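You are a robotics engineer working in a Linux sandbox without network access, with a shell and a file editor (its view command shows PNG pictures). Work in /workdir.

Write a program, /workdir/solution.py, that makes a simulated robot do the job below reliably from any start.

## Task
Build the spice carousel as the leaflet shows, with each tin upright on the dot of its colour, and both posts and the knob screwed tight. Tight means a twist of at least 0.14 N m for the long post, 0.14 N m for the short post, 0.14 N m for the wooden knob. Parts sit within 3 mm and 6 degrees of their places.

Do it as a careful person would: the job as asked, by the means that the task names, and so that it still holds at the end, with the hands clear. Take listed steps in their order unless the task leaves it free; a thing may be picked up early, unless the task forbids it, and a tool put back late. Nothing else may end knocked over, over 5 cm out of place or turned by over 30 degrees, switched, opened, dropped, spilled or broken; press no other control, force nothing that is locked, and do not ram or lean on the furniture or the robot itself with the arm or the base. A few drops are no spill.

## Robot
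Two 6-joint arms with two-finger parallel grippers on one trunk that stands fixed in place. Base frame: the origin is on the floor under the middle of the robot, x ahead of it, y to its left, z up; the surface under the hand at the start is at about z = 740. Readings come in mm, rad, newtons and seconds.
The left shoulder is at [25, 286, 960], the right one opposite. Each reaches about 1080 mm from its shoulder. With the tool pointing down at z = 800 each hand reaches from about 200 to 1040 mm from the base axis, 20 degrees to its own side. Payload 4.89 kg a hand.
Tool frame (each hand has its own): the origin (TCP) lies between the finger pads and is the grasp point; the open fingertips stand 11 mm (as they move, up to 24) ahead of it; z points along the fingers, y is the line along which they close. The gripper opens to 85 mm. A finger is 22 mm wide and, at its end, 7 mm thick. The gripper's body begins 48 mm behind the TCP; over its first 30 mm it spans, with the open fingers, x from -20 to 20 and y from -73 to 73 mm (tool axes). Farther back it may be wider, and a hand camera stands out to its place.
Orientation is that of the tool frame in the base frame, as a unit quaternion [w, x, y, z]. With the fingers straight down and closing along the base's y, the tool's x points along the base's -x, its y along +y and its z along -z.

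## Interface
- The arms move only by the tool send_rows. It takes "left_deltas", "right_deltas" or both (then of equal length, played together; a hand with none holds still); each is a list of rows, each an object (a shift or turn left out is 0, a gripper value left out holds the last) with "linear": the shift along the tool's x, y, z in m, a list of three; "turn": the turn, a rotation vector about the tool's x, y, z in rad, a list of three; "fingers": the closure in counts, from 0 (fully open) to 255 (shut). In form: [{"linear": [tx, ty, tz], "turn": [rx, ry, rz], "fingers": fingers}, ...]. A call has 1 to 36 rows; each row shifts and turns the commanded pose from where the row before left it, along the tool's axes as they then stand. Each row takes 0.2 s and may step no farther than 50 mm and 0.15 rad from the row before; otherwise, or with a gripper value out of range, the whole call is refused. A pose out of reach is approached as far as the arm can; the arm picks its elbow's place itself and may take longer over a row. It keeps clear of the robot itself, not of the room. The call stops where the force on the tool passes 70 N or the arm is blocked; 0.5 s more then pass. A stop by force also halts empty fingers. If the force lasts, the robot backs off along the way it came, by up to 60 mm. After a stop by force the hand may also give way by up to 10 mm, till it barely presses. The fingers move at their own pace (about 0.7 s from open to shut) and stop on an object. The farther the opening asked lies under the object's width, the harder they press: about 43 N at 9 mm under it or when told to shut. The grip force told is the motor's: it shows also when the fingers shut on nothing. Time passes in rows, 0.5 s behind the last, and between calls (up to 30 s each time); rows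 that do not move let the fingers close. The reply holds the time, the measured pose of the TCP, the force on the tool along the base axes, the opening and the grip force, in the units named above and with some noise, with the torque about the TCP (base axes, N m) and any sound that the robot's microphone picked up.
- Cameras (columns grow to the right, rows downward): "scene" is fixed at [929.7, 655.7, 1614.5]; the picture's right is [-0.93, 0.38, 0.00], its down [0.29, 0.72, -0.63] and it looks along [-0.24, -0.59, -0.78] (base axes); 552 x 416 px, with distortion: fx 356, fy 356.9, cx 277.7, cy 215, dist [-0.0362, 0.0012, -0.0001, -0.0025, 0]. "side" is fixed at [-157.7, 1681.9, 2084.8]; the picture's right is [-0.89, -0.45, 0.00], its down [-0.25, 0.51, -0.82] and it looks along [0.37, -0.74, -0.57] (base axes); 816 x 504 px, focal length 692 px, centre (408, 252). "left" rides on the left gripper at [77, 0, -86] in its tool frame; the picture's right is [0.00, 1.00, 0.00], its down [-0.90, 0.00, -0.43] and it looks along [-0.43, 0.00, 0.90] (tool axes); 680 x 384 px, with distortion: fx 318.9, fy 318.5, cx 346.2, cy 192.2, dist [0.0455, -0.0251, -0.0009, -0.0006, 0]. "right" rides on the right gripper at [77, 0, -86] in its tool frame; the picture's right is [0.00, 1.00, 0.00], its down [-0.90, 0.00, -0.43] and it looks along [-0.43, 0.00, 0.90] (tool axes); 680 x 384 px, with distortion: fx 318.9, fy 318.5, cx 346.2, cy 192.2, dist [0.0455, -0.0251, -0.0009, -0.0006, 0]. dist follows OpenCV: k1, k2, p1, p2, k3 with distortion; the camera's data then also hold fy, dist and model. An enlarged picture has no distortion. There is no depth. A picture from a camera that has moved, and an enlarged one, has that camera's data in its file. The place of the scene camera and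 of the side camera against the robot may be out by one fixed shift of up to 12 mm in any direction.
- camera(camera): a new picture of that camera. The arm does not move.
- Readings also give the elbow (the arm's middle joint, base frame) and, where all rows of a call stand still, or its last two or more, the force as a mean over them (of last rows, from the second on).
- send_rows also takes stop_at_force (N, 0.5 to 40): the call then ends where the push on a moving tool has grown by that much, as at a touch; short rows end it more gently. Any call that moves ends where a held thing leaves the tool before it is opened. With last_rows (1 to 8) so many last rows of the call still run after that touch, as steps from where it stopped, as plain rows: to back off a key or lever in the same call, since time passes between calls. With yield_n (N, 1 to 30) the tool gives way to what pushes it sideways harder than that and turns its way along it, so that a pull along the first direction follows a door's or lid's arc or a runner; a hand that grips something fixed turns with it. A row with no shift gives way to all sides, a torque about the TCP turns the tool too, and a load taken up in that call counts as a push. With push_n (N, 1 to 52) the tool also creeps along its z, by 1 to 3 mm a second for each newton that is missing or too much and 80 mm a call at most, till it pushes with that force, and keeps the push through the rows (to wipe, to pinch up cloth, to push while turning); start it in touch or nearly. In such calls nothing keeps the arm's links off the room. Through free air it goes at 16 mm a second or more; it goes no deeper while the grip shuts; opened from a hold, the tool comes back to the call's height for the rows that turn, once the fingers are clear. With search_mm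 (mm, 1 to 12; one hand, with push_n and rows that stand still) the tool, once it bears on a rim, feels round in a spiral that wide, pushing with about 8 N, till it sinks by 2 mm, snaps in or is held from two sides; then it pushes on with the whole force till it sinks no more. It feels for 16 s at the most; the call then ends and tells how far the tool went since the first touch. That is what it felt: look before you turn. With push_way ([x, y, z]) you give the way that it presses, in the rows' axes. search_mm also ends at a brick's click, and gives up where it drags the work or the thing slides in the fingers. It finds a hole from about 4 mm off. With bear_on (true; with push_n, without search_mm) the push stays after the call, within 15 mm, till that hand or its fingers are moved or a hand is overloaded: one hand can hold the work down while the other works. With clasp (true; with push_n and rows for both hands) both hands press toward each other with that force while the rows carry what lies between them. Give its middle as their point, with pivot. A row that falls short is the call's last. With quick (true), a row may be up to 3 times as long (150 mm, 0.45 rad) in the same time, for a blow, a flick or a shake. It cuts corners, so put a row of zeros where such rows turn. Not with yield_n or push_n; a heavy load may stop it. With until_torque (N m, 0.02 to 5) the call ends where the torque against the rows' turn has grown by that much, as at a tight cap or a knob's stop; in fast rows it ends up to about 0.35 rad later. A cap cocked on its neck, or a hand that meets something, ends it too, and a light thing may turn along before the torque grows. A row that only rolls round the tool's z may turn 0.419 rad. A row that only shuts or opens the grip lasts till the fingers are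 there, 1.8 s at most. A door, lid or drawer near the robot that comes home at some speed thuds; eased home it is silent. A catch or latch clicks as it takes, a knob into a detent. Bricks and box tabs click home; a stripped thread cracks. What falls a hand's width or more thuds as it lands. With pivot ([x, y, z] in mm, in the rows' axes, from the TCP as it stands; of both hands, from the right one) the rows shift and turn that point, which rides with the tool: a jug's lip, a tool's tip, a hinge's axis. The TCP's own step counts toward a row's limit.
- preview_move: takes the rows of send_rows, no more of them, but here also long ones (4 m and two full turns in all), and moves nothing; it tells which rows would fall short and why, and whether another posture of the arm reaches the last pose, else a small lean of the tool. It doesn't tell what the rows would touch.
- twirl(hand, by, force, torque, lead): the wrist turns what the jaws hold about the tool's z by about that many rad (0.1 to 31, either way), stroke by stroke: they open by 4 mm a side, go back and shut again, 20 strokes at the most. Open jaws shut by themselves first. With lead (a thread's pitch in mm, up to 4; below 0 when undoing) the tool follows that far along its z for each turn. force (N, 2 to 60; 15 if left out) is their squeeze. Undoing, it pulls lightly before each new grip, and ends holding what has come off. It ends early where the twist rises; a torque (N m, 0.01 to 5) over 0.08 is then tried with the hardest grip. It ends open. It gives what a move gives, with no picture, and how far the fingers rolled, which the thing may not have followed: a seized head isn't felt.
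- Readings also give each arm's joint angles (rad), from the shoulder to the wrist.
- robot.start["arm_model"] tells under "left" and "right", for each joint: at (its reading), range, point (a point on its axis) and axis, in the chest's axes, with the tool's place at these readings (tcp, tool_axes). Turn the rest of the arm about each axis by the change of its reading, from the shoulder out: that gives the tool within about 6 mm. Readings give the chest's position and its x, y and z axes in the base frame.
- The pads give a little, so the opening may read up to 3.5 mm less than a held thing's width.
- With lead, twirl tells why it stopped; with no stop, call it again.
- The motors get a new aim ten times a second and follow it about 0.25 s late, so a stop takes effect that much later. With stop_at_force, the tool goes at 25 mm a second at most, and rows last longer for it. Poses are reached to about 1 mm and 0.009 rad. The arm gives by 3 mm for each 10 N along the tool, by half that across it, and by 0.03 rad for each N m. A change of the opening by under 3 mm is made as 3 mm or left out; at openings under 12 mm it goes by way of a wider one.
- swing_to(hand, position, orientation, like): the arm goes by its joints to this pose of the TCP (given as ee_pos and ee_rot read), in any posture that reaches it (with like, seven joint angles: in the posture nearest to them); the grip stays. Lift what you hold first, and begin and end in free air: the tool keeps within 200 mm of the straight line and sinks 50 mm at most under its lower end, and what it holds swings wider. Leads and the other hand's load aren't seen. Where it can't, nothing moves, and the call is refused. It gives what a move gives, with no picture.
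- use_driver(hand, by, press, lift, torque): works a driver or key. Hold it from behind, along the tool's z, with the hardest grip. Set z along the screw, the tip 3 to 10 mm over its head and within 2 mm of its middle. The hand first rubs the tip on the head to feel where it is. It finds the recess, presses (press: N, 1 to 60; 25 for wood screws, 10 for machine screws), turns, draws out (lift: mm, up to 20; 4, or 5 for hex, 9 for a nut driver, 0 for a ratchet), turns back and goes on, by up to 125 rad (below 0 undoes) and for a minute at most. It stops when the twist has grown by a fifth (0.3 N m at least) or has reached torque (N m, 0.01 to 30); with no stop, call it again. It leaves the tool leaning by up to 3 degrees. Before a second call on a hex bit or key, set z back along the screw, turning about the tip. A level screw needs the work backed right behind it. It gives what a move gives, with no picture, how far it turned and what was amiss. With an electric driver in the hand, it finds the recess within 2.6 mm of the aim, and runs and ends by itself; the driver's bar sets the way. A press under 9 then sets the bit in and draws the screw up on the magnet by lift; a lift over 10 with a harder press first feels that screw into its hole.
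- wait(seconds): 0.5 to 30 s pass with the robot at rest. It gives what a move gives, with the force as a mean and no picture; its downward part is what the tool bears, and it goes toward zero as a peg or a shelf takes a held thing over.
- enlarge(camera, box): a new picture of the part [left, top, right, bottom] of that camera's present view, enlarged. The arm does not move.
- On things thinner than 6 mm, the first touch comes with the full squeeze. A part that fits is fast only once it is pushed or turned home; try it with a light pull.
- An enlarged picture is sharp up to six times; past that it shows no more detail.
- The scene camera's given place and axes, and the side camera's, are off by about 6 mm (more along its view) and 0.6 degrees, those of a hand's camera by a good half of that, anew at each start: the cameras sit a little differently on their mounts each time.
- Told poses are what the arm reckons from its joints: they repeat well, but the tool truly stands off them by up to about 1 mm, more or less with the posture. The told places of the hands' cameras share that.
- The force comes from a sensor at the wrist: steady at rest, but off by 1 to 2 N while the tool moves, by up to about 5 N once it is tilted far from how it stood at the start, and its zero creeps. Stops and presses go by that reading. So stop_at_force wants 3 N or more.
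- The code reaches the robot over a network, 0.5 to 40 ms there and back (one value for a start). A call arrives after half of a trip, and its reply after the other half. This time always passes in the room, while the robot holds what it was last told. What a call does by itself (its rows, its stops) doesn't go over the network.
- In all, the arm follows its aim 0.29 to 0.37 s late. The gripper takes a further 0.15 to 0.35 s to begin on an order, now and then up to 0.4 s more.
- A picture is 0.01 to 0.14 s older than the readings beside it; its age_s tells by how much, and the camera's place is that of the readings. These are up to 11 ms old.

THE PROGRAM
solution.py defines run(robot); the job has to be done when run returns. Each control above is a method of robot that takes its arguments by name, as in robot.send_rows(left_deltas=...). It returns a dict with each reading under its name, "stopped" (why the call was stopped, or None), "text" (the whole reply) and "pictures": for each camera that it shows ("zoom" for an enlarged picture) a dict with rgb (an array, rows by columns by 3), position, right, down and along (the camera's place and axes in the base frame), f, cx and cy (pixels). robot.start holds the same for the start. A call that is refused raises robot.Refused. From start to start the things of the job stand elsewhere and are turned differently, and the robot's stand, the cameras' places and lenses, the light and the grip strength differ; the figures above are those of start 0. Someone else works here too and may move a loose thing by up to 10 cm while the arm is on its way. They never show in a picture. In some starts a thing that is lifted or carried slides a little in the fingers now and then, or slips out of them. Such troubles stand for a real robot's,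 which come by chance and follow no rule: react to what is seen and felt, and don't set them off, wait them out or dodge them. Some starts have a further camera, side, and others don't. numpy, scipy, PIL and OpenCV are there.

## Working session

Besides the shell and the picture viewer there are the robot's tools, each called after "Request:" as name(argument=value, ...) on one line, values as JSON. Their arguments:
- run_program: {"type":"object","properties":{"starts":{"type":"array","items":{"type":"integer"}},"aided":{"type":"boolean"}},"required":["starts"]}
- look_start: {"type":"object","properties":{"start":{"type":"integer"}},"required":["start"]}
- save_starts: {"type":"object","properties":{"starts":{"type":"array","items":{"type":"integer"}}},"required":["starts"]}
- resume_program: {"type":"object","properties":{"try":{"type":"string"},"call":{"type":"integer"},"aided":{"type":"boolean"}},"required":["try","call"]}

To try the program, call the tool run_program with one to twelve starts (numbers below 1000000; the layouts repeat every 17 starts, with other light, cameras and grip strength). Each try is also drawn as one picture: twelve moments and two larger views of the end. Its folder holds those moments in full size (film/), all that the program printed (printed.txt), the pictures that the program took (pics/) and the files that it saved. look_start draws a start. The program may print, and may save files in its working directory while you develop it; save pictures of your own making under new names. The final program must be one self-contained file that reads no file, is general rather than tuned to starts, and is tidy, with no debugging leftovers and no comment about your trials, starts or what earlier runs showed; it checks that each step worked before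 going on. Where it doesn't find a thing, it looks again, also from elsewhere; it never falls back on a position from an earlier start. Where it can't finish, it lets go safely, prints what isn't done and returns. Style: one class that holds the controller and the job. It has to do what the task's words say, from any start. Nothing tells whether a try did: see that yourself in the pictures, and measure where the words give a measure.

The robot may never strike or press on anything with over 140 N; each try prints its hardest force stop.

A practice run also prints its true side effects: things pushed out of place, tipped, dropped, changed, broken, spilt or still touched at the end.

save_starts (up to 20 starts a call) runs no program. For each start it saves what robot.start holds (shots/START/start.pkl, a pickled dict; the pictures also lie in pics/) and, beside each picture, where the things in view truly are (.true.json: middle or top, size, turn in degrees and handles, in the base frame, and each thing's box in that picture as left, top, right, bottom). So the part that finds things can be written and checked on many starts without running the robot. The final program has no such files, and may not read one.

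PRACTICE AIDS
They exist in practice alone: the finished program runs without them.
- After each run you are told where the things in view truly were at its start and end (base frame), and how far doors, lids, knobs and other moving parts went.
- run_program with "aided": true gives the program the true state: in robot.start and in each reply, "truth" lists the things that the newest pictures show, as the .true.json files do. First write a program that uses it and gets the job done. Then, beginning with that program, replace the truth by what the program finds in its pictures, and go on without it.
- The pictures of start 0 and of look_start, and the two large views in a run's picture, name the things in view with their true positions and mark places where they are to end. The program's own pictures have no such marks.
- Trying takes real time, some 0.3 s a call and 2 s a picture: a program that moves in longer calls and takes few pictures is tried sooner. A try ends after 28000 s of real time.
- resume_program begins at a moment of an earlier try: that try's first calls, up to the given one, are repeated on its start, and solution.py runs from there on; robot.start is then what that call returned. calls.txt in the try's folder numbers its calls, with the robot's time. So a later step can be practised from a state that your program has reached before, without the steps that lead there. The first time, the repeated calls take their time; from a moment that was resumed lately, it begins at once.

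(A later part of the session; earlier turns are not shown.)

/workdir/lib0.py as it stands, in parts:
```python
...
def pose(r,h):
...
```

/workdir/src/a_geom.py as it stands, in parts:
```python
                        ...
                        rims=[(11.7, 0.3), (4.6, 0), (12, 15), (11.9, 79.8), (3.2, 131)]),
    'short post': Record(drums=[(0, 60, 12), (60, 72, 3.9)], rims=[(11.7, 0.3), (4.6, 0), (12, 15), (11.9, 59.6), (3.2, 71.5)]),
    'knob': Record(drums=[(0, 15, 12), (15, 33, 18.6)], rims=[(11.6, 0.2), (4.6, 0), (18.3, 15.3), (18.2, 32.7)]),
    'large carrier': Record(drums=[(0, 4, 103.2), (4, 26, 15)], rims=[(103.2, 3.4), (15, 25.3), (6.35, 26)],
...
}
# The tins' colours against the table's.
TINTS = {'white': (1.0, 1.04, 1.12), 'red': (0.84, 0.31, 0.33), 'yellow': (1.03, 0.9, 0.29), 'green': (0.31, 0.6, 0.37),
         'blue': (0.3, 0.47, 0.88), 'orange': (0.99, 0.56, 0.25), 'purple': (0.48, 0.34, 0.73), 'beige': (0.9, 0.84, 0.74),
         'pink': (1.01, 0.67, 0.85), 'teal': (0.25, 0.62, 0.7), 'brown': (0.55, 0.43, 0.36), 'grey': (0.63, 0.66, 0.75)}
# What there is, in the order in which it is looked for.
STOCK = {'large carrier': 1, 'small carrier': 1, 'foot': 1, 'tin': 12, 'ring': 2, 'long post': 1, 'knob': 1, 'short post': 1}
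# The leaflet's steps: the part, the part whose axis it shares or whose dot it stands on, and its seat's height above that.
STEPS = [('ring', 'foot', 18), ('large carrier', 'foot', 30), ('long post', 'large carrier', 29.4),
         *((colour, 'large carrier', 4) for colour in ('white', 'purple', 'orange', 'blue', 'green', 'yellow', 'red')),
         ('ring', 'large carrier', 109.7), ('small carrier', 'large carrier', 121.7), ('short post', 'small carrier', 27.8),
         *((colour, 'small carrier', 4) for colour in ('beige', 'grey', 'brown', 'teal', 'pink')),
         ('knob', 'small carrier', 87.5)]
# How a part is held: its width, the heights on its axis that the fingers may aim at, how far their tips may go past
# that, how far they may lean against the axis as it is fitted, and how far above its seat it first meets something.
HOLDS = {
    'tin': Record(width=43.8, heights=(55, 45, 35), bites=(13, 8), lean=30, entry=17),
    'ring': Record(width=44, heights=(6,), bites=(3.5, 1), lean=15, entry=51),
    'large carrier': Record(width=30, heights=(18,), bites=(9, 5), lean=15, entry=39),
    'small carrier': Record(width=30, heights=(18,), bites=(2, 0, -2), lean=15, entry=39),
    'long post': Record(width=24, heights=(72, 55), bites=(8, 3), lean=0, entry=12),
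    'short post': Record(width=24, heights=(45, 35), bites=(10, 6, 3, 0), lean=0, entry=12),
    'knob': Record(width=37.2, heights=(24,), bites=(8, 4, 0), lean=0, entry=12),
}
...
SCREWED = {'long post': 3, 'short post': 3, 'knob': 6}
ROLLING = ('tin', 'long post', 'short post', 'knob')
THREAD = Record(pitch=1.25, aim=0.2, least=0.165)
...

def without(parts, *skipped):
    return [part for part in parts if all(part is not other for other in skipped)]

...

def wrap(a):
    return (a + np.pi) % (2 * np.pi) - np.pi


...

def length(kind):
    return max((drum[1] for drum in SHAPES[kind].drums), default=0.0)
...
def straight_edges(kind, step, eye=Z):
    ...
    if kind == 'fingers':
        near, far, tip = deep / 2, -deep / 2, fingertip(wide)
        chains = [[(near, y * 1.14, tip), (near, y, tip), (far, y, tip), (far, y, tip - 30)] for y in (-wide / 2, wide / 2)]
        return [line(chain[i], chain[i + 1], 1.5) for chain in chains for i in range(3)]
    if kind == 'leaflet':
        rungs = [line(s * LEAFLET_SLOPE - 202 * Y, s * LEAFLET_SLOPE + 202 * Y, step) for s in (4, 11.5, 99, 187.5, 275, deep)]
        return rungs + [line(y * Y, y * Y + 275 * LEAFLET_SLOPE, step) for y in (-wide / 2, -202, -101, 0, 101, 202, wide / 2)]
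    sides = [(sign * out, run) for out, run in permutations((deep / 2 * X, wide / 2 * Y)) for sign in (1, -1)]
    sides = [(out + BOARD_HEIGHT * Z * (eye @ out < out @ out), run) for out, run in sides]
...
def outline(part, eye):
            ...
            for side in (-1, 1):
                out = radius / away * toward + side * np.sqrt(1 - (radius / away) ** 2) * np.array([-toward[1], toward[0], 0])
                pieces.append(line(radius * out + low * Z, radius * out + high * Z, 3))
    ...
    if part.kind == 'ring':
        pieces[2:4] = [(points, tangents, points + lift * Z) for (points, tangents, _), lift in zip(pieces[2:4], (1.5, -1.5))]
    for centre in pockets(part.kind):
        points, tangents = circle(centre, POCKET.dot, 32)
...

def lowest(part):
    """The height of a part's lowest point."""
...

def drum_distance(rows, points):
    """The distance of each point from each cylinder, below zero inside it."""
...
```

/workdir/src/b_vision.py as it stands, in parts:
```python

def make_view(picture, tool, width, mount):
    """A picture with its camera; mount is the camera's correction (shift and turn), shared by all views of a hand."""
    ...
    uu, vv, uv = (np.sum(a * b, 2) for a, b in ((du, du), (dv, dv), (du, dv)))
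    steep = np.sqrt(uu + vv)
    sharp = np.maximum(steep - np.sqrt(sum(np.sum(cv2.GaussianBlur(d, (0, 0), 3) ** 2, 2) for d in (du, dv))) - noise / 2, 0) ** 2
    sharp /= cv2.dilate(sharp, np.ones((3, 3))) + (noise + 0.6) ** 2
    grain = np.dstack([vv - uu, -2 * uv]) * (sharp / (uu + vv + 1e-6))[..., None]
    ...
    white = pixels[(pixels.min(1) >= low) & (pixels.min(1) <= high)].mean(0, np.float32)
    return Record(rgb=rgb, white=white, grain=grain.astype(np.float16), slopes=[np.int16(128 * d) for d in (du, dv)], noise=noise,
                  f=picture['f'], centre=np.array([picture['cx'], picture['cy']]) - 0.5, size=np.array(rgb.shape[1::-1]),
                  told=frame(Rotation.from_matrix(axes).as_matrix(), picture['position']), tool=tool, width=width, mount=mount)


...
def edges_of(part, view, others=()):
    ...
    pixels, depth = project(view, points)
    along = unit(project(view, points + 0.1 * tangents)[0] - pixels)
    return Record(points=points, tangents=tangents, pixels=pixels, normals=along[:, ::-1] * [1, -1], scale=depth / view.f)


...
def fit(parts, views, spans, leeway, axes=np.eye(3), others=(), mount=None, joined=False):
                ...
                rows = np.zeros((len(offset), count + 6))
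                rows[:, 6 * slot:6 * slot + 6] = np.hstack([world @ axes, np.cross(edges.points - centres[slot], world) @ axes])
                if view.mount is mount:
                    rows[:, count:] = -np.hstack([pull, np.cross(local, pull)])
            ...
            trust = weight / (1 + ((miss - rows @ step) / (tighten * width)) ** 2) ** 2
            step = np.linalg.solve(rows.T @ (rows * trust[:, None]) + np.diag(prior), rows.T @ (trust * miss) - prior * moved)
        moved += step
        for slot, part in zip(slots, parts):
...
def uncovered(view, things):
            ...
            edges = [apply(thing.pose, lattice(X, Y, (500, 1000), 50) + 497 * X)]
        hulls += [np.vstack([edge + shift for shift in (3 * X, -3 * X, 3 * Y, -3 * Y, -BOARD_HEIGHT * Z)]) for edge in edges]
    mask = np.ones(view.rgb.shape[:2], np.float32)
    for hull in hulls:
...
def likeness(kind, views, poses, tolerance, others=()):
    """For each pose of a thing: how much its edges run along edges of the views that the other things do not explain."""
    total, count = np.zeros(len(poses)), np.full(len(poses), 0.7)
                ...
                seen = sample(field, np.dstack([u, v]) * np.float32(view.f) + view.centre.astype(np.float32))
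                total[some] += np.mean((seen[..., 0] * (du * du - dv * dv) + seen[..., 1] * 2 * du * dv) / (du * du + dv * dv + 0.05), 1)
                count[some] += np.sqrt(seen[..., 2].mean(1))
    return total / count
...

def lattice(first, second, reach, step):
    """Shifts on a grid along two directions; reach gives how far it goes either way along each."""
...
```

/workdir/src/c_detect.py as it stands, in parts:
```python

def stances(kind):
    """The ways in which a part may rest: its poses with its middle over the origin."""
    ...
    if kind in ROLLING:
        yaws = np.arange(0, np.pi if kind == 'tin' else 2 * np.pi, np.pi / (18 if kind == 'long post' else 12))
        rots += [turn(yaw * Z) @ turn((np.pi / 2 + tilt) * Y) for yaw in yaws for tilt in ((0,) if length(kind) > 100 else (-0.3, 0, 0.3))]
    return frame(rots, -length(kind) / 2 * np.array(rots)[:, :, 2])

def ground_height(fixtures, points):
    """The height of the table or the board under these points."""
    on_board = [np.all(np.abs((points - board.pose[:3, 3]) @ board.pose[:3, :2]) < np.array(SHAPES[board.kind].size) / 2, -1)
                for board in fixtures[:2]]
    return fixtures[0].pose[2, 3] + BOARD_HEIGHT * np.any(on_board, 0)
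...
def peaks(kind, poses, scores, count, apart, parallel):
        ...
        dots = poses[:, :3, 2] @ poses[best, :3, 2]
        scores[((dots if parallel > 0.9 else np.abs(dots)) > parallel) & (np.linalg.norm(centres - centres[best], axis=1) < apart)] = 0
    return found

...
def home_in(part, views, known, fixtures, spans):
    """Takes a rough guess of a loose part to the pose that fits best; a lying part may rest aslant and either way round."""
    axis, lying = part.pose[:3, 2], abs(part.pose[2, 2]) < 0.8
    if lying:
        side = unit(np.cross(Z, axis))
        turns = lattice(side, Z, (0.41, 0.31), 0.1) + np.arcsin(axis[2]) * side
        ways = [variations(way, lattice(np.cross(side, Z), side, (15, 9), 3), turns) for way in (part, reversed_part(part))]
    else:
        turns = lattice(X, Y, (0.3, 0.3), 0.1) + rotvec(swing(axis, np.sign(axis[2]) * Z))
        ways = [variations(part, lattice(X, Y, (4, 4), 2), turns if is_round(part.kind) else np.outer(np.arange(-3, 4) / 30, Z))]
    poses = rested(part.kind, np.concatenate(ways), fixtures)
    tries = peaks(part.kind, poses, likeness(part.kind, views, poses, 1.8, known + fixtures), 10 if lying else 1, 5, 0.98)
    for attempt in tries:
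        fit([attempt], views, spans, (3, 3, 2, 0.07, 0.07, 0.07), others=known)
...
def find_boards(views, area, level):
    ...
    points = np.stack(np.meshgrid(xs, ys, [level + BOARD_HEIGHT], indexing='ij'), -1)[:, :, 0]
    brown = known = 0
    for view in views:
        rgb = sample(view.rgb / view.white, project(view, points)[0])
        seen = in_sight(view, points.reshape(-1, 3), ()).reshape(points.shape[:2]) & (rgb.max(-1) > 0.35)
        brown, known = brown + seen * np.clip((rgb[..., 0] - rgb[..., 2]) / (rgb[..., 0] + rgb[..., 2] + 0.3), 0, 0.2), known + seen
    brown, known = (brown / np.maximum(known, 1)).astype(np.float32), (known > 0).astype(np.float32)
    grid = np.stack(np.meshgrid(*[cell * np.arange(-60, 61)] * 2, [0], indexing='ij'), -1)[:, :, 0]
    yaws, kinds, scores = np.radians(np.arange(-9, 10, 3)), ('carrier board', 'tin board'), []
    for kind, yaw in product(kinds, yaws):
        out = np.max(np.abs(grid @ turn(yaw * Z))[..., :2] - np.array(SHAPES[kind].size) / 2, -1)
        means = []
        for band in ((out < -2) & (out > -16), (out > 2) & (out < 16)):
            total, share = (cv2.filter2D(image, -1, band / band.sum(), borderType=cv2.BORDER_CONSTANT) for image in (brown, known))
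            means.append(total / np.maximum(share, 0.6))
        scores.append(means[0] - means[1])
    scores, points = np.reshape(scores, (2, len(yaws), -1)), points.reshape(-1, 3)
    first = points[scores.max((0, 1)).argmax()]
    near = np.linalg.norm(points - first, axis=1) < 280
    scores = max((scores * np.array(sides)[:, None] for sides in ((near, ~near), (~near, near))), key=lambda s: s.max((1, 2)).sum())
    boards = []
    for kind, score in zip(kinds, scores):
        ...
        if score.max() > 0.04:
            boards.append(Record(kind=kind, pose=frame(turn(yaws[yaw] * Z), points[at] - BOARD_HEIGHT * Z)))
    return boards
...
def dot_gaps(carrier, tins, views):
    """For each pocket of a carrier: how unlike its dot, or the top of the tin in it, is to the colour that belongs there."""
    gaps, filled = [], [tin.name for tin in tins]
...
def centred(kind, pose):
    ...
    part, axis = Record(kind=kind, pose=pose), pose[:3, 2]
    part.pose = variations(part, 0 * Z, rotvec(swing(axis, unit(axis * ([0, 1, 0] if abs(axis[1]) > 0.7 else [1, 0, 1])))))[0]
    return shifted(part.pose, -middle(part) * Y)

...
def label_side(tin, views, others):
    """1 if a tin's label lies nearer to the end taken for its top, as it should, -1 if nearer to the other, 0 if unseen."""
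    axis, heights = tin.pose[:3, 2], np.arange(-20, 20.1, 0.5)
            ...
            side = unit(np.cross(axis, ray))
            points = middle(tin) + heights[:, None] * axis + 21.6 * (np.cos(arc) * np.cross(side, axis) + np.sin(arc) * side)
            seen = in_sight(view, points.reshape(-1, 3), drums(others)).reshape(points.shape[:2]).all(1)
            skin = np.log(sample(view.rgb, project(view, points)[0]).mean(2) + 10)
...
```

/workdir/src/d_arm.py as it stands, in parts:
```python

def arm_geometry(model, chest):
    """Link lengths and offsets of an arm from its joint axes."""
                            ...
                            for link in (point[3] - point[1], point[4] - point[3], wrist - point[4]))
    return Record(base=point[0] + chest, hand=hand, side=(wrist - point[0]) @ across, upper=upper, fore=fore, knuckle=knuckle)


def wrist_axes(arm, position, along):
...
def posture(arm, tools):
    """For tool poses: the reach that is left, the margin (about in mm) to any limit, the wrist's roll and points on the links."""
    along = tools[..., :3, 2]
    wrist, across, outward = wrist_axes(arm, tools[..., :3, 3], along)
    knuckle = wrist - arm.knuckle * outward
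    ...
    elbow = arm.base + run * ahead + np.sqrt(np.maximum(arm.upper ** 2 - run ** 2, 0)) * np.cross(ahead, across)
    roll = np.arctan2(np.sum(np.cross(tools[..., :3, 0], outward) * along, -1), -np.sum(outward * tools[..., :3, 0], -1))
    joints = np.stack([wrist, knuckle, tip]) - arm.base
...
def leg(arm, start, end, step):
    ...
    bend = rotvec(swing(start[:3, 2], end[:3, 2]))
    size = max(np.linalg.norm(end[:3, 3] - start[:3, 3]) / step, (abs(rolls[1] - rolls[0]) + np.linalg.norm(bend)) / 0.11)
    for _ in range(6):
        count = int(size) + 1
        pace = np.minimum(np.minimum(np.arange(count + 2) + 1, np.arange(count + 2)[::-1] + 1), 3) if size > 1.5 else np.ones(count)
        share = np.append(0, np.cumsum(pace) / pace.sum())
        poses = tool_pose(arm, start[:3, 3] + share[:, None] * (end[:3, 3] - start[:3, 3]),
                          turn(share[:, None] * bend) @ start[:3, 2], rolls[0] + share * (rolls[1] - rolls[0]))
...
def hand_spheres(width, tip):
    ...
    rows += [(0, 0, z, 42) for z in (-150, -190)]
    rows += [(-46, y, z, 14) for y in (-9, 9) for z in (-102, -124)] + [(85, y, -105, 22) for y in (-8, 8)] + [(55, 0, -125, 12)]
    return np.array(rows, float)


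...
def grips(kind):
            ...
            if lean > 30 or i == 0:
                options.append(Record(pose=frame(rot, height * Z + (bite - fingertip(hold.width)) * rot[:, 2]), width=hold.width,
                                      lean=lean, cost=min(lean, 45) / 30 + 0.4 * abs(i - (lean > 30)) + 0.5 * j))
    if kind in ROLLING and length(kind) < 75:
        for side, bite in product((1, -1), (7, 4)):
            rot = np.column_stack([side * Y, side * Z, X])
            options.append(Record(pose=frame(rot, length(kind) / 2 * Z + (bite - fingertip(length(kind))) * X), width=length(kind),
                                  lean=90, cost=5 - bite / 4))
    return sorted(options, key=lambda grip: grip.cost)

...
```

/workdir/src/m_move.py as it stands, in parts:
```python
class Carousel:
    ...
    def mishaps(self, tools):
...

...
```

```bash
cd /workdir && export OMP_NUM_THREADS=1 OPENBLAS_NUM_THREADS=1; python - <<'E'
from ed import sub
s=open('src/a_geom.py').read()
def between(s,a,b,new):
    i=s.index(a); j=s.index(b,i); return s[:i]+new+s[j:]
s=between(s,"# The tins' colours against","# How a part is held",'''# The tins' colours against the table's.
TINTS = {
    'white': (1.0, 1.04, 1.12), 'red': (0.84, 0.31, 0.33), 'yellow': (1.03, 0.9, 0.29), 'green': (0.31, 0.6, 0.37),
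    'blue': (0.3, 0.47, 0.88), 'orange': (0.99, 0.56, 0.25), 'purple': (0.48, 0.34, 0.73), 'beige': (0.9, 0.84, 0.74),
    'pink': (1.01, 0.67, 0.85), 'teal': (0.25, 0.62, 0.7), 'brown': (0.55, 0.43, 0.36), 'grey': (0.63, 0.66, 0.75),
}
# What there is, in the order in which it is looked for.
STOCK = {'large carrier': 1, 'small carrier': 1, 'foot': 1, 'tin': 12, 'ring': 2,
         'long post': 1, 'knob': 1, 'short post': 1}
# The leaflet's steps: the part, its mate (whose axis it shares or whose dot it stands on) and its height above that.
STEPS = [
    ('ring', 'foot', 18),
    ('large carrier', 'foot', 30),
    ('long post', 'large carrier', 29.4),
    *((colour, 'large carrier', 4) for colour in ('white', 'purple', 'orange', 'blue', 'green', 'yellow', 'red')),
    ('ring', 'large carrier', 109.7),
    ('small carrier', 'large carrier', 121.7),
    ('short post', 'small carrier', 27.8),
    *((colour, 'small carrier', 4) for colour in ('beige', 'grey', 'brown', 'teal', 'pink')),
    ('knob', 'small carrier', 87.5),
]
''')
s=between(s,"ROLLING = (","def without(",'''# The thread's pitch, the twist (N m) to tighten to, and the least steady twist that counts as tight.
THREAD = Record(pitch=1.25, aim=0.2, least=0.165)
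# The parts that may lie on their side.
ROLLING = ('tin', 'long post', 'short post', 'knob')
# A carrier's pocket: the heights of its floor and rim, and the radii of its wall and its dot.
POCKET = Record(floor=4.0, top=20.5, inner=23.5, outer=26.6, dot=18.9)
BOARD_HEIGHT = 9.0
PEGS = [(119, y, BOARD_HEIGHT) for y in (-100, 0, 100)]
LEAFLET_SLOPE = np.array([0.5, 0.0, 0.866])
WALL_GAP = 36.0
# How far a thing that stands flat on the table may be off, along and about the axes.
FLAT = (9, 9, 0.1, 1e-4, 1e-4, 0.03)
HANDS = ('right', 'left')
SQUEEZE = 11
ROLL_LIMIT = 2.9
# Views of a board's surroundings: the target (ahead of its middle and inward), azimuth, zenith angle and distance.
TOUR = [(-200, -130, 0, 12, 390), (30, -140, 0, 15, 390), (-40, -60, -75, 28, 340),
        (130, 0, 0, 28, 370), (0, 40, 75, 28, 340), (40, 130, 0, 15, 390),
        (110, 280, 10, 30, 400), (-110, 280, 40, 22, 380), (-200, 100, 0, 12, 390)]


# Geometry

''')
open('src/a_geom.py','w').write(s)
sub('a_geom.py',
("(60, 72, 3.9)], rims=[","(60, 72, 3.9)],\n                         rims=["),
('''        near, far, tip = deep / 2, -deep / 2, fingertip(wide)
        chains = [[(near, y * 1.14, tip), (near, y, tip), (far, y, tip), (far, y, tip - 30)] for y in (-wide / 2, wide / 2)]
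''','''        x, tip = deep / 2, fingertip(wide)
        chains = [[(x, y * 1.14, tip), (x, y, tip), (-x, y, tip), (-x, y, tip - 30)] for y in (-wide / 2, wide / 2)]
'''),
('''        rungs = [line(s * LEAFLET_SLOPE - 202 * Y, s * LEAFLET_SLOPE + 202 * Y, step) for s in (4, 11.5, 99, 187.5, 275, deep)]
        return rungs + [line(y * Y, y * Y + 275 * LEAFLET_SLOPE, step) for y in (-wide / 2, -202, -101, 0, 101, 202, wide / 2)]
''','''        rungs = np.outer((4, 11.5, 99, 187.5, 275, deep), LEAFLET_SLOPE)
        rails = np.outer((-wide / 2, -202, -101, 0, 101, 202, wide / 2), Y)
        return ([line(at - 202 * Y, at + 202 * Y, step) for at in rungs]
                + [line(at, at + 275 * LEAFLET_SLOPE, step) for at in rails])
'''),
("out = radius / away * toward + side * np.sqrt(1 - (radius / away) ** 2) * np.array([-toward[1], toward[0], 0])",
 "out = radius / away * toward + side * np.sqrt(1 - (radius / away) ** 2) * np.cross(Z, toward)"),
('''        pieces[2:4] = [(points, tangents, points + lift * Z) for (points, tangents, _), lift in zip(pieces[2:4], (1.5, -1.5))]
''','''        for index, lift in ((2, 1.5), (3, -1.5)):
            pieces[index] = (*pieces[index][:2], pieces[index][0] + lift * Z)
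'''),
('''def length(kind):''','''# The parts' shapes

def length(kind):'''))
s=open('src/a_geom.py').read()
s=between(s,"def lowest(part):","def drum_distance(","") if 'lowest(' not in ''.join(open('src/'+f).read() for f in ('b_vision.py','c_detect.py','d_arm.py','m_move.py','n_see.py','o_plan.py','p_job.py')) else s
open('src/a_geom.py','w').write(s)
sub('b_vision.py',
("def make_view(","# Fitting shapes to pictures\n\ndef make_view("),
('''    steep = np.sqrt(uu + vv)
    sharp = np.maximum(steep - np.sqrt(sum(np.sum(cv2.GaussianBlur(d, (0, 0), 3) ** 2, 2) for d in (du, dv))) - noise / 2, 0) ** 2
''','''    shading = np.sqrt(sum(np.sum(cv2.GaussianBlur(slope, (0, 0), 3) ** 2, 2) for slope in (du, dv)))
    sharp = np.maximum(np.sqrt(uu + vv) - shading - noise / 2, 0) ** 2
'''),
('''    return Record(rgb=rgb, white=white, grain=grain.astype(np.float16), slopes=[np.int16(128 * d) for d in (du, dv)], noise=noise,
                  f=picture['f'], centre=np.array([picture['cx'], picture['cy']]) - 0.5, size=np.array(rgb.shape[1::-1]),
                  told=frame(Rotation.from_matrix(axes).as_matrix(), picture['position']), tool=tool, width=width, mount=mount)
''','''    return Record(rgb=rgb, white=white, grain=np.float16(grain), slopes=[np.int16(128 * du), np.int16(128 * dv)],
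                  noise=noise, f=picture['f'], centre=np.array([picture['cx'], picture['cy']]) - 0.5,
                  size=np.array(rgb.shape[1::-1]), tool=tool, width=width, mount=mount,
                  told=frame(Rotation.from_matrix(axes).as_matrix(), picture['position']))
'''),
('''    along = unit(project(view, points + 0.1 * tangents)[0] - pixels)
    return Record(points=points, tangents=tangents, pixels=pixels, normals=along[:, ::-1] * [1, -1], scale=depth / view.f)
''','''    along = unit(project(view, points + 0.1 * tangents)[0] - pixels)
    return Record(points=points, pixels=pixels, normals=along[:, ::-1] * [1, -1], scale=depth / view.f)
'''),
('''                rows[:, 6 * slot:6 * slot + 6] = np.hstack([world @ axes, np.cross(edges.points - centres[slot], world) @ axes])
''','''                lever = np.cross(edges.points - centres[slot], world)
                rows[:, 6 * slot:6 * slot + 6] = np.hstack([world @ axes, lever @ axes])
'''),
('''            step = np.linalg.solve(rows.T @ (rows * trust[:, None]) + np.diag(prior), rows.T @ (trust * miss) - prior * moved)
''','''            stiffness = rows.T @ (rows * trust[:, None]) + np.diag(prior)
            step = np.linalg.solve(stiffness, rows.T @ (trust * miss) - prior * moved)
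'''),
('''        hulls += [np.vstack([edge + shift for shift in (3 * X, -3 * X, 3 * Y, -3 * Y, -BOARD_HEIGHT * Z)]) for edge in edges]
''','''        margins = (3 * X, -3 * X, 3 * Y, -3 * Y, -BOARD_HEIGHT * Z)
        hulls += [np.vstack([edge + margin for margin in margins]) for edge in edges]
'''),
('"""For each pose of a thing: how much its edges run along edges of the views that the other things do not explain."""','"""For each pose of a thing: how much its edges run along edges in the views that the others do not explain."""'),
('''                total[some] += np.mean((seen[..., 0] * (du * du - dv * dv) + seen[..., 1] * 2 * du * dv) / (du * du + dv * dv + 0.05), 1)
''','''                parallel = seen[..., 0] * (du * du - dv * dv) + seen[..., 1] * 2 * du * dv
                total[some] += np.mean(parallel / (du * du + dv * dv + 0.05), 1)
'''))
sub('c_detect.py',
("def stances(","# Finding the parts\n\ndef stances("),
('''        rots += [turn(yaw * Z) @ turn((np.pi / 2 + tilt) * Y) for yaw in yaws for tilt in ((0,) if length(kind) > 100 else (-0.3, 0, 0.3))]
''','''        tilts = (0,) if kind == 'long post' else (-0.3, 0, 0.3)
        rots += [turn(yaw * Z) @ turn((np.pi / 2 + tilt) * Y) for yaw, tilt in product(yaws, tilts)]
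'''),
('''    on_board = [np.all(np.abs((points - board.pose[:3, 3]) @ board.pose[:3, :2]) < np.array(SHAPES[board.kind].size) / 2, -1)
''','''    on_board = [np.all(2 * np.abs((points - board.pose[:3, 3]) @ board.pose[:3, :2]) < SHAPES[board.kind].size, -1)
'''),
('''        scores[((dots if parallel > 0.9 else np.abs(dots)) > parallel) & (np.linalg.norm(centres - centres[best], axis=1) < apart)] = 0
''','''        aligned = (dots if parallel > 0.9 else np.abs(dots)) > parallel
        scores[aligned & (np.linalg.norm(centres - centres[best], axis=1) < apart)] = 0
'''),
('"""Takes a rough guess of a loose part to the pose that fits best; a lying part may rest aslant and either way round."""','"""Takes a rough guess of a loose part to the pose that fits best; if it lies, also aslant or turned round."""'),
('''    axis, lying = part.pose[:3, 2], abs(part.pose[2, 2]) < 0.8
    if lying:''','''    axis, lies = part.pose[:3, 2], abs(part.pose[2, 2]) < 0.8
    if lies:'''),
('''        ways = [variations(way, lattice(np.cross(side, Z), side, (15, 9), 3), turns) for way in (part, reversed_part(part))]
''','''        shifts = lattice(np.cross(side, Z), side, (15, 9), 3)
        ways = [variations(way, shifts, turns) for way in (part, reversed_part(part))]
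'''),
('''        ways = [variations(part, lattice(X, Y, (4, 4), 2), turns if is_round(part.kind) else np.outer(np.arange(-3, 4) / 30, Z))]
''','''        turns = turns if is_round(part.kind) else np.outer(np.arange(-3, 4) / 30, Z)
        ways = [variations(part, lattice(X, Y, (4, 4), 2), turns)]
'''),
('''    tries = peaks(part.kind, poses, likeness(part.kind, views, poses, 1.8, known + fixtures), 10 if lying else 1, 5, 0.98)
''','''    scores = likeness(part.kind, views, poses, 1.8, known + fixtures)
    tries = peaks(part.kind, poses, scores, 10 if lies else 1, 5, 0.98)
'''),
('''        brown, known = brown + seen * np.clip((rgb[..., 0] - rgb[..., 2]) / (rgb[..., 0] + rgb[..., 2] + 0.3), 0, 0.2), known + seen
''','''        brown += seen * np.clip((rgb[..., 0] - rgb[..., 2]) / (rgb[..., 0] + rgb[..., 2] + 0.3), 0, 0.2)
        known += seen
'''),
("    brown = known = 0\n","    brown, known = np.zeros((2, len(xs), len(ys)))\n"),
('''            total, share = (cv2.filter2D(image, -1, band / band.sum(), borderType=cv2.BORDER_CONSTANT) for image in (brown, known))
''','''            total, share = (cv2.filter2D(image, -1, band / band.sum(), borderType=cv2.BORDER_CONSTANT)
                            for image in (brown, known))
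'''),
('''    scores = max((scores * np.array(sides)[:, None] for sides in ((near, ~near), (~near, near))), key=lambda s: s.max((1, 2)).sum())
''','''    pairings = [scores * np.array(sides)[:, None] for sides in ((near, ~near), (~near, near))]
    scores = max(pairings, key=lambda pairing: pairing.max((1, 2)).sum())
'''),
('"""For each pocket of a carrier: how unlike its dot, or the top of the tin in it, is to the colour that belongs there."""','"""For each pocket of a carrier: how unlike its dot, or the tin in it, is to the colour that belongs there."""'),
('''    part.pose = variations(part, 0 * Z, rotvec(swing(axis, unit(axis * ([0, 1, 0] if abs(axis[1]) > 0.7 else [1, 0, 1])))))[0]
''','''    square = unit(axis * (Y if abs(axis[1]) > 0.7 else X + Z))
    part.pose = variations(part, 0 * Z, rotvec(swing(axis, square)))[0]
'''),
('"""1 if a tin\'s label lies nearer to the end taken for its top, as it should, -1 if nearer to the other, 0 if unseen."""','"""1 if a tin\'s label lies toward the end taken for its top, as it should, -1 if toward the other, 0 if unseen."""'),
('''            points = middle(tin) + heights[:, None] * axis + 21.6 * (np.cos(arc) * np.cross(side, axis) + np.sin(arc) * side)
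''','''            out = np.cos(arc) * np.cross(side, axis) + np.sin(arc) * side
            points = middle(tin) + heights[:, None] * axis + 21.6 * out
'''))
sub('d_arm.py',
("def arm_geometry(","# The arms, the hands and their room\n\ndef arm_geometry("),
('''    return Record(base=point[0] + chest, hand=hand, side=(wrist - point[0]) @ across, upper=upper, fore=fore, knuckle=knuckle)
''','''    return Record(base=point[0] + chest, hand=hand, side=(wrist - point[0]) @ across,
                  upper=upper, fore=fore, knuckle=knuckle)
'''),
('"""For tool poses: the reach that is left, the margin (about in mm) to any limit, the wrist\'s roll and points on the links."""','"""For tool poses: the reach left, the margin (about in mm) to any limit, the wrist\'s roll, points on the links."""'),
('''    along = tools[..., :3, 2]
''','''    x, along = tools[..., :3, 0], tools[..., :3, 2]
'''),
("np.arctan2(np.sum(np.cross(tools[..., :3, 0], outward) * along, -1), -np.sum(outward * tools[..., :3, 0], -1))","np.arctan2(np.sum(np.cross(x, outward) * along, -1), -np.sum(outward * x, -1))"),
('''    size = max(np.linalg.norm(end[:3, 3] - start[:3, 3]) / step, (abs(rolls[1] - rolls[0]) + np.linalg.norm(bend)) / 0.11)
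''','''    shift = end[:3, 3] - start[:3, 3]
    size = max(np.linalg.norm(shift) / step, (abs(rolls[1] - rolls[0]) + np.linalg.norm(bend)) / 0.11)
'''),
('''        count = int(size) + 1
        pace = np.minimum(np.minimum(np.arange(count + 2) + 1, np.arange(count + 2)[::-1] + 1), 3) if size > 1.5 else np.ones(count)
''','''        ramp = np.arange(int(size) + 3) + 1
        pace = np.minimum(np.minimum(ramp, ramp[::-1]), 3) if size > 1.5 else np.ones(int(size) + 1)
'''),
("share[:, None] * (end[:3, 3] - start[:3, 3]),","share[:, None] * shift,"),
('''    rows += [(-46, y, z, 14) for y in (-9, 9) for z in (-102, -124)] + [(85, y, -105, 22) for y in (-8, 8)] + [(55, 0, -125, 12)]
''','''    rows += [(-46, y, z, 14) for y in (-9, 9) for z in (-102, -124)]
    rows += [(85, y, -105, 22) for y in (-8, 8)] + [(55, 0, -125, 12)]
'''),
('''                options.append(Record(pose=frame(rot, height * Z + (bite - fingertip(hold.width)) * rot[:, 2]), width=hold.width,
                                      lean=lean, cost=min(lean, 45) / 30 + 0.4 * abs(i - (lean > 30)) + 0.5 * j))
''','''                pose = frame(rot, height * Z + (bite - fingertip(hold.width)) * rot[:, 2])
                cost = min(lean, 45) / 30 + 0.4 * abs(i - (lean > 30)) + 0.5 * j
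                options.append(Record(pose=pose, width=hold.width, lean=lean, cost=cost))
'''),
('''            options.append(Record(pose=frame(rot, length(kind) / 2 * Z + (bite - fingertip(length(kind))) * X), width=length(kind),
                                  lean=90, cost=5 - bite / 4))
''','''            pose = frame(rot, length(kind) / 2 * Z + (bite - fingertip(length(kind))) * X)
            options.append(Record(pose=pose, width=length(kind), lean=90, cost=5 - bite / 4))
'''))
E
for f in src/[a-p]*.py; do grep -v "self.note(" $f | awk 'length>120' ; done
```

```text
        self.lenses = {hand: make_view(self.now['pictures'][hand], self.tool(hand), 85, self.mounts[hand]) for hand in HANDS}
                    & (np.sum(tools[:, :3, :3] * pose[:3, :3], axis=(1, 2)) > 2.95) for pose in self.failures), np.zeros(len(tools)))
        """For each tool pose: the room between spheres on the tool (or the arm) and anything else; -inf out of reach."""
        """The corners of the way from a pose up to a height at least: straight up as far as the arm reaches, then drawn in."""
            if all(self.clearance(hand, legs[i], balls, rows, spare).min() > min(needs[i], caution * needs[i]) for i in legs):
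            pose = self.eye_pose(hand, middle(self.built[0]), np.arctan2(ray[1], ray[0]), angle(ray, -Z), np.linalg.norm(ray))
        poses = np.array([self.eye_pose(hand, target, azimuth + share * (ahead - azimuth), np.radians(zenith + 28 * share),
                views += self.look(hand, np.array([reach, self.arms[hand].base[1] * 0.7, self.level]), 0, reach / 8 - 68, 550)
        search(leaflet, views, variations(leaflet, lattice(X, Y, (100, 130), 5), np.outer(np.radians([-4, -2, 0, 2, 4]), Z)), 4)
                views += self.look(hand, apply(board.pose, (x, inward * y, 0)), inward * azimuth + aside, zenith, distance)
        search(leaflet, views, variations(leaflet, lattice(X, Y, (14, 14), 2), np.outer(np.radians(np.arange(-4, 5)), Z)), 1.5)
            edge = Record(kind='table edge', pose=frame(boards[0].pose[:3, :3] @ turn(quarter * np.pi / 2 * Z), between))
                    fingers, unmasked = Record(kind='fingers', pose=view.tool), Record(**{**vars(view), 'tool': np.eye(4)})
        """Looks over the whole table: finds the carousel as far as it is built, and each part that is not where it was."""
        mates = sorted((part for part in self.built if not is_round(part.kind)), key=lambda part: -girth(part.kind)) or self.built[:1]
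        poses = np.array([self.eye_pose(hand, middle(part), azimuth, zenith, distance + extra) for azimuth, zenith, extra
            worth.append(1 - drums_hide(self.obstacles(part), probes, eye).mean() - np.linalg.norm(eye - middle(part)) / 700
        """Tells a tin's top by its label. If that is hidden while the tin lies, it is sought all round once it stands."""
            poses = np.array([self.eye_pose(hand, middle(tin), np.arctan2(ray[1], ray[0]) + aside, 1.0, far) for far in (210, 280)])
        moves = variations(mate, lattice(X, Y, (reach, reach), 5 if reach > 20 else 3), np.outer(turns, Z)) @ np.linalg.inv(mate.pose)
        scores = sum(likeness(part.kind, views, moves @ part.pose, 2.5, loose) * (3 if part is mate else 1) for part in [mate, *tins])
        return self.best_spin(hand, goal, grip, lift, (7,) if part.kind == 'small carrier' else (14, 8), self.obstacles(part))
        """Upright poses of a part on free level spots, well apart, each with a cost for its distance and its narrowness."""
                goals.append((11.5 + 4 * moves + cost + abs(aside), rested(part.kind, pose[None], self.fixtures)[0], 30))
        tries = [Record(kind=part.kind, pose=part.pose)] + peaks(part.kind, slid, likeness(part.kind, [view], slid, 1), 8, 3, 0.995)
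            fit([attempt], [view], (2, 1.5, 1, 0.7, 0.5), (2, 0.6, 2, 0.004, 0.05, 0.004 if is_round(part.kind) else 0.05), tool[:3, :3])
        """Makes sure that the mate has stayed. A carrier blocks its own hand's view, so the other hand watches for it."""
        view = self.picture(hand) if own else self.picture(HANDS[1 - HANDS.index(hand)], middle(mate), extent(mate.kind))
        """Lowers the held part till the tool is within a depth of its goal and the part bears; if it sticks, it feels round."""
                self.send(hand, self.tool(hand)[None], still=4, push_n=10, search_mm=4, push_way=(-self.tool(hand)[2, :3]).tolist())
            left -= self.call('twirl', hand=hand, by=min(left, 30), lead=THREAD.pitch, force=15, torque=0.06)['fingers rolled']
        if part.kind in SCREWED and (abs(held[0, 2]) > 0.045 or abs(held[0, 3] - held[2, 3] * held[0, 2] / held[2, 2]) > 2):
        take, grip = min(((self.taking(hand, part, grip, part.pose), grip) for grip in grips(part.kind) if grip.lean == 0),
        hand = part.seen_by = part.seen_by or min(HANDS, key=lambda hand: np.linalg.norm(self.arms[hand].base - middle(part)))
        if score < 0.3 or np.hypot(*off[:2]) > 6 or abs(off[2]) > 5 + thread_length(part.kind) or angle(part.pose[:3, 2], Z) > 0.1:
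```

```bash
cd /workdir && export OMP_NUM_THREADS=1 OPENBLAS_NUM_THREADS=1; python - <<'E'
from ed import sub
sub('b_vision.py',
('''def lattice(first''','''def yaws(degrees):
    """Turns about the vertical."""
    return np.outer(np.radians(degrees), Z)


def lattice(first'''))
sub('c_detect.py',
("        yaws = np.arange(0, np.pi if","        headings = np.arange(0, np.pi if"),
("for yaw, tilt in product(yaws, tilts)","for yaw, tilt in product(headings, tilts)"),
("    yaws, kinds, scores = np.radians(np.arange(-9, 10, 3)), ","    turns, kinds, scores = turn(yaws(range(-9, 10, 3))), "),
("    for kind, yaw in product(kinds, yaws):\n        out = np.max(np.abs(grid @ turn(yaw * Z))","    for kind, rot in product(kinds, turns):\n        out = np.max(np.abs(grid @ rot)"),
("(2, len(yaws), -1)","(2, len(turns), -1)"),
("frame(turn(yaws[yaw] * Z), points[at]","frame(turns[yaw], points[at]"),
("np.outer(np.arange(-3, 4) / 30, Z)","yaws(range(-6, 7, 2))"))
sub('m_move.py',
('''        self.lenses = {hand: make_view(self.now['pictures'][hand], self.tool(hand), 85, self.mounts[hand]) for hand in HANDS}
''','''        self.lenses = {hand: make_view(self.now['pictures'][hand], self.tool(hand), 85, self.mounts[hand])
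                       for hand in HANDS}
'''),
('''        return sum(((np.linalg.norm(tools[:, :3, 3] - pose[:3, 3], axis=1) < 70)
                    & (np.sum(tools[:, :3, :3] * pose[:3, :3], axis=(1, 2)) > 2.95) for pose in self.failures), np.zeros(len(tools)))
''','''        between = np.linalg.inv(np.reshape(self.failures, (-1, 1, 4, 4))) @ tools
        alike = np.trace(between[..., :3, :3], axis1=2, axis2=3) > 2.95
        return np.sum(alike & (np.linalg.norm(between[..., :3, 3], axis=2) < 70), axis=0)
'''),
('"""For each tool pose: the room between spheres on the tool (or the arm) and anything else; -inf out of reach."""','"""For each tool pose: the room round the arm and round spheres on the tool; -inf if out of reach."""'),
('"""The corners of the way from a pose up to a height at least: straight up as far as the arm reaches, then drawn in."""','"""The corners of the way from a pose up to a height: straight up as far as the arm reaches, then inward."""'),
('''            if all(self.clearance(hand, legs[i], balls, rows, spare).min() > min(needs[i], caution * needs[i]) for i in legs):
''','''            needs = np.minimum(needs, caution * needs)
            if all(self.clearance(hand, legs[i], balls, rows, spare).min() > needs[i] for i in legs):
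'''),
('''            ray = middle(self.built[0]) - pose[:3, 3] - 70 * Z
            pose = self.eye_pose(hand, middle(self.built[0]), np.arctan2(ray[1], ray[0]), angle(ray, -Z), np.linalg.norm(ray))
''','''            foot = middle(self.built[0])
            ray = foot - pose[:3, 3] - 70 * Z
            pose = self.eye_pose(hand, foot, bearing(ray), angle(ray, -Z), np.linalg.norm(ray))
'''))
s=open('src/a_geom.py').read()
assert 'wrap(' not in ''.join(open('src/'+f).read() for f in ('b_vision.py','c_detect.py','d_arm.py','m_move.py','n_see.py','o_plan.py','p_job.py'))
sub('a_geom.py',('''def wrap(a):
    return (a + np.pi) % (2 * np.pi) - np.pi
''','''def bearing(v):
    return np.arctan2(v[1], v[0])
'''))
sub('n_see.py',
('''        offset = target - self.arms[hand].base
        azimuth, ahead = np.radians(azimuth), np.arctan2(offset[1], offset[0])
        poses = np.array([self.eye_pose(hand, target, azimuth + share * (ahead - azimuth), np.radians(zenith + 28 * share),
                                        distance * (1 + share / 5)) for share in np.linspace(0, 1, 11)])
''','''        asked = np.radians(azimuth), np.radians(zenith), distance
        easiest = bearing(target - self.arms[hand].base), np.radians(zenith + 28), 1.2 * distance
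        poses = np.array([self.eye_pose(hand, target, *way) for way in np.linspace(asked, easiest, 11)])
'''),
('''                views += self.look(hand, np.array([reach, self.arms[hand].base[1] * 0.7, self.level]), 0, reach / 8 - 68, 550)
''','''                target = np.array([reach, self.arms[hand].base[1] * 0.7, self.level])
                views += self.look(hand, target, 0, reach / 8 - 68, 550)
'''),
("np.outer(np.radians([-2, 0, 2]), Z)","yaws((-2, 0, 2))"),
("np.outer(np.radians([-4, -2, 0, 2, 4]), Z)","yaws(range(-4, 5, 2))"),
("np.outer(np.radians(np.arange(-4, 5)), Z)","yaws(range(-4, 5))"),
("np.outer(np.radians(np.arange(-3, 4)), Z)","yaws(range(-3, 4))"),
('''                views += self.look(hand, apply(board.pose, (x, inward * y, 0)), inward * azimuth + aside, zenith, distance)
''','''                target = apply(board.pose, (x, inward * y, 0))
                views += self.look(hand, target, inward * azimuth + aside, zenith, distance)
'''),
("frame(boards[0].pose[:3, :3] @ turn(quarter * np.pi / 2 * Z), between))","frame(boards[0].pose[:3, :3] @ turn(quarter * np.pi / 2 * Z), centre))"),
("        between, edges = np.mean([board.pose[:3, 3] for board in boards], 0), []","        centre, edges = np.mean([board.pose[:3, 3] for board in boards], 0), []"),
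('''                    fingers, unmasked = Record(kind='fingers', pose=view.tool), Record(**{**vars(view), 'tool': np.eye(4)})
''','''                    fingers = Record(kind='fingers', pose=view.tool)
                    unmasked = Record(**{**vars(view), 'tool': np.eye(4)})
'''),
('"""Looks over the whole table: finds the carousel as far as it is built, and each part that is not where it was."""','"""Looks over the whole table for the carousel as far as it is built, and for each part that has gone."""'),
('''        mates = sorted((part for part in self.built if not is_round(part.kind)), key=lambda part: -girth(part.kind)) or self.built[:1]
''','''        mates = [part for part in self.built if not is_round(part.kind)] or self.built[:1]
'''),
('''        poses = np.array([self.eye_pose(hand, middle(part), azimuth, zenith, distance + extra) for azimuth, zenith, extra
                          in product(np.arange(12) * np.pi / 6, np.radians((26, 42, 55)), (0, 70))])
''','''        ways = product(np.arange(12) * np.pi / 6, np.radians((26, 42, 55)), (distance, distance + 70))
        poses = np.array([self.eye_pose(hand, middle(part), *way) for way in ways])
'''),
('''            worth.append(1 - drums_hide(self.obstacles(part), probes, eye).mean() - np.linalg.norm(eye - middle(part)) / 700
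                         - 0.3 * angle(pose[:3, 2], -Z))
''','''            hidden = drums_hide(self.obstacles(part), probes, eye).mean()
            worth.append(-hidden - np.linalg.norm(eye - middle(part)) / 700 - 0.3 * angle(pose[:3, 2], -Z))
'''),
('"""Tells a tin\'s top by its label. If that is hidden while the tin lies, it is sought all round once it stands."""','"""Tells a tin\'s top by its label; if that is hidden while it lies, it is sought all round once it stands."""'),
("side, ray = label_side(tin, views, others), middle(tin) - self.arms[hand].base","side, ahead = label_side(tin, views, others), bearing(middle(tin) - self.arms[hand].base)"),
("np.arctan2(ray[1], ray[0]) + aside, 1.0","ahead + aside, 1.0"),
('''        moves = variations(mate, lattice(X, Y, (reach, reach), 5 if reach > 20 else 3), np.outer(turns, Z)) @ np.linalg.inv(mate.pose)
        scores = sum(likeness(part.kind, views, moves @ part.pose, 2.5, loose) * (3 if part is mate else 1) for part in [mate, *tins])
''','''        shifts = lattice(X, Y, (reach, reach), 5 if reach > 20 else 3)
        moves = variations(mate, shifts, np.outer(turns, Z)) @ np.linalg.inv(mate.pose)
        scores = sum(likeness(part.kind, views, moves @ part.pose, 2.5, loose) * (3 if part is mate else 1)
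                     for part in [mate, *tins])
'''))
sub('o_plan.py',
('''        return self.best_spin(hand, goal, grip, lift, (7,) if part.kind == 'small carrier' else (14, 8), self.obstacles(part))
''','''        gaps = (7,) if part.kind == 'small carrier' else (14, 8)
        return self.best_spin(hand, goal, grip, lift, gaps, self.obstacles(part))
'''),
('"""Upright poses of a part on free level spots, well apart, each with a cost for its distance and its narrowness."""','"""Upright poses of a part on free level spots, well apart, each with a cost for distance and narrowness."""'),
('''                toward = self.arms[hand].base - pose[:3, 3]
                pose = shifted(lying(part.kind, np.arctan2(toward[1], toward[0]) + aside), pose[:3, 3])
                goals.append((11.5 + 4 * moves + cost + abs(aside), rested(part.kind, pose[None], self.fixtures)[0], 30))
''','''                laid = shifted(lying(part.kind, bearing(self.arms[hand].base - pose[:3, 3]) + aside), pose[None, :3, 3])
                goals.append((11.5 + 4 * moves + cost + abs(aside), rested(part.kind, laid, self.fixtures)[0], 30))
'''))
sub('p_job.py',
('''        tries = [Record(kind=part.kind, pose=part.pose)] + peaks(part.kind, slid, likeness(part.kind, [view], slid, 1), 8, 3, 0.995)
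        for attempt in tries:
            fit([attempt], [view], (2, 1.5, 1, 0.7, 0.5), (2, 0.6, 2, 0.004, 0.05, 0.004 if is_round(part.kind) else 0.05), tool[:3, :3])
''','''        tries = [Record(kind=part.kind, pose=part.pose)]
        tries += peaks(part.kind, slid, likeness(part.kind, [view], slid, 1), 8, 3, 0.995)
        leeway = (2, 0.6, 2, 0.004, 0.05, 0.004 if is_round(part.kind) else 0.05)
        for attempt in tries:
            fit([attempt], [view], (2, 1.5, 1, 0.7, 0.5), leeway, tool[:3, :3])
'''),
('"""Makes sure that the mate has stayed. A carrier blocks its own hand\'s view, so the other hand watches for it."""','"""Makes sure that the mate has stayed. A carrier blocks its own hand\'s view, so the other hand looks then."""'),
('''        own = is_round(self.load.part.kind)
        view = self.picture(hand) if own else self.picture(HANDS[1 - HANDS.index(hand)], middle(mate), extent(mate.kind))
''','''        own, other = is_round(self.load.part.kind), HANDS[1 - HANDS.index(hand)]
        view = self.picture(hand) if own else self.picture(other, middle(mate), extent(mate.kind))
'''),
('"""Lowers the held part till the tool is within a depth of its goal and the part bears; if it sticks, it feels round."""','"""Lowers the held part till it bears with the tool within a depth of its goal; if it sticks, it feels round."""'),
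('''                self.send(hand, self.tool(hand)[None], still=4, push_n=10, search_mm=4, push_way=(-self.tool(hand)[2, :3]).tolist())
''','''                here = self.tool(hand)
                self.send(hand, here[None], still=4, push_n=10, search_mm=4, push_way=(-here[2, :3]).tolist())
'''),
('''            left -= self.call('twirl', hand=hand, by=min(left, 30), lead=THREAD.pitch, force=15, torque=0.06)['fingers rolled']
''','''            self.call('twirl', hand=hand, by=min(left, 30), lead=THREAD.pitch, force=15, torque=0.06)
            left -= self.now['fingers rolled']
'''),
('''        held = self.load.pose
        if part.kind in SCREWED and (abs(held[0, 2]) > 0.045 or abs(held[0, 3] - held[2, 3] * held[0, 2] / held[2, 2]) > 2):
''','''        axis, base = self.load.pose[:3, 2:].T
        if part.kind in SCREWED and (abs(axis[0]) > 0.045 or abs(base[0] - base[2] * axis[0] / axis[2]) > 2):
'''),
('''        take, grip = min(((self.taking(hand, part, grip, part.pose), grip) for grip in grips(part.kind) if grip.lean == 0),
                         key=lambda pair: pair[0].cost + pair[1].cost)
''','''        takes = [(self.taking(hand, part, grip, part.pose), grip) for grip in grips(part.kind) if grip.lean == 0]
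        take, grip = min(takes, key=lambda pair: pair[0].cost + pair[1].cost)
'''),
('''        hand = part.seen_by = part.seen_by or min(HANDS, key=lambda hand: np.linalg.norm(self.arms[hand].base - middle(part)))
''','''        nearer = min(HANDS, key=lambda hand: np.linalg.norm(self.arms[hand].base - middle(part)))
        hand = part.seen_by = part.seen_by or nearer
'''),
('''        if score < 0.3 or np.hypot(*off[:2]) > 6 or abs(off[2]) > 5 + thread_length(part.kind) or angle(part.pose[:3, 2], Z) > 0.1:
''','''        seated = np.hypot(*off[:2]) < 6 and abs(off[2]) < 5 + thread_length(part.kind)
        if score < 0.3 or not seated or angle(part.pose[:3, 2], Z) > 0.1:
'''))
E
python build.py; awk 'length>120' solution.py; wc -l solution.py; cat > lint.py <<'E'
import ast,builtins,re,sys
src=open('solution.py').read(); t=ast.parse(src)
import symtable
top={s.get_name() for s in symtable.symtable(src,'s','exec').get_symbols() if s.is_assigned() or s.is_imported() or s.is_namespace()}
def walk(st,path):
    for s in st.get_symbols():
        n=s.get_name()
        if s.is_global() and n not in top and not hasattr(builtins,n): print('undefined',path,n)
        if st.get_type()=='function' and s.is_local() and n in top and not n.startswith('.'): print('shadow',path,n)
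    for c in st.get_children(): walk(c,path+'.'+c.get_name())
walk(symtable.symtable(src,'s','exec'),'')
for n in top:
    if len(re.findall(r'\b'+n+r'\b',src))<2: print('unused',n)
for f in ast.walk(t):
    if isinstance(f,ast.FunctionDef):
        if len(re.findall(r'\b'+f.name+r'\b',src))<2 and f.name not in('run','__init__'): print('unused',f.name)
        st={x.id for x in ast.walk(f) if isinstance(x,ast.Name) and isinstance(x.ctx,ast.Store)}|{a.arg for a in f.args.args}; ld={x.id for x in ast.walk(f) if isinstance(x,ast.Name) and isinstance(x.ctx,ast.Load)}
        for n in st-ld-{'_','self'}: print('unused var',f.name,n)
meths={f.name for c in t.body if isinstance(c,ast.ClassDef) for f in c.body if isinstance(f,ast.FunctionDef)}
attrs={x.attr for x in ast.walk(t) if isinstance(x,ast.Attribute) and isinstance(x.value,ast.Name) and x.value.id=='self' and isinstance(x.ctx,ast.Store)}
for x in ast.walk(t):
    if isinstance(x,ast.Attribute) and isinstance(x.value,ast.Name) and x.value.id=='self' and x.attr not in meths|attrs: print('no attr',x.attr)
E
python lint.py; python t26.py | cut -c1-40; python t27.py 021_start104 | tail -5; python t8.py runs/009_start2
```

```text
1734 solution.py
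shadow .turn rotvec
shadow .straight_edges y
shadow .straight_edges run
shadow .likeness y
shadow .posture run
shadow .hand_spheres y
shadow .Carousel.tour y
shadow .Carousel.measure_load y
44 1096.0833050387946 [26. 36. 38. 38. 3
39 1096.624591490111 [30. 30. 32. 38. 38
tin 369 20s yello 1.36 brown 1.33 blue 1.30 pink 1.23 purpl 1.22 teal 1.22 red 1.18 beige 1.17 green 1.17 orang 1.11 white 1.09 grey 1.06
ring 369 21s ring 1.33 ring 1.32
long post 369 23s long  0.74
knob 369 25s knob 1.03
short post 369 32s short 0.82
2: white(r15 7 r25) small c(l15 13 r3) short p(r90 27 r4) short p(r60 16 r12) t 65
```

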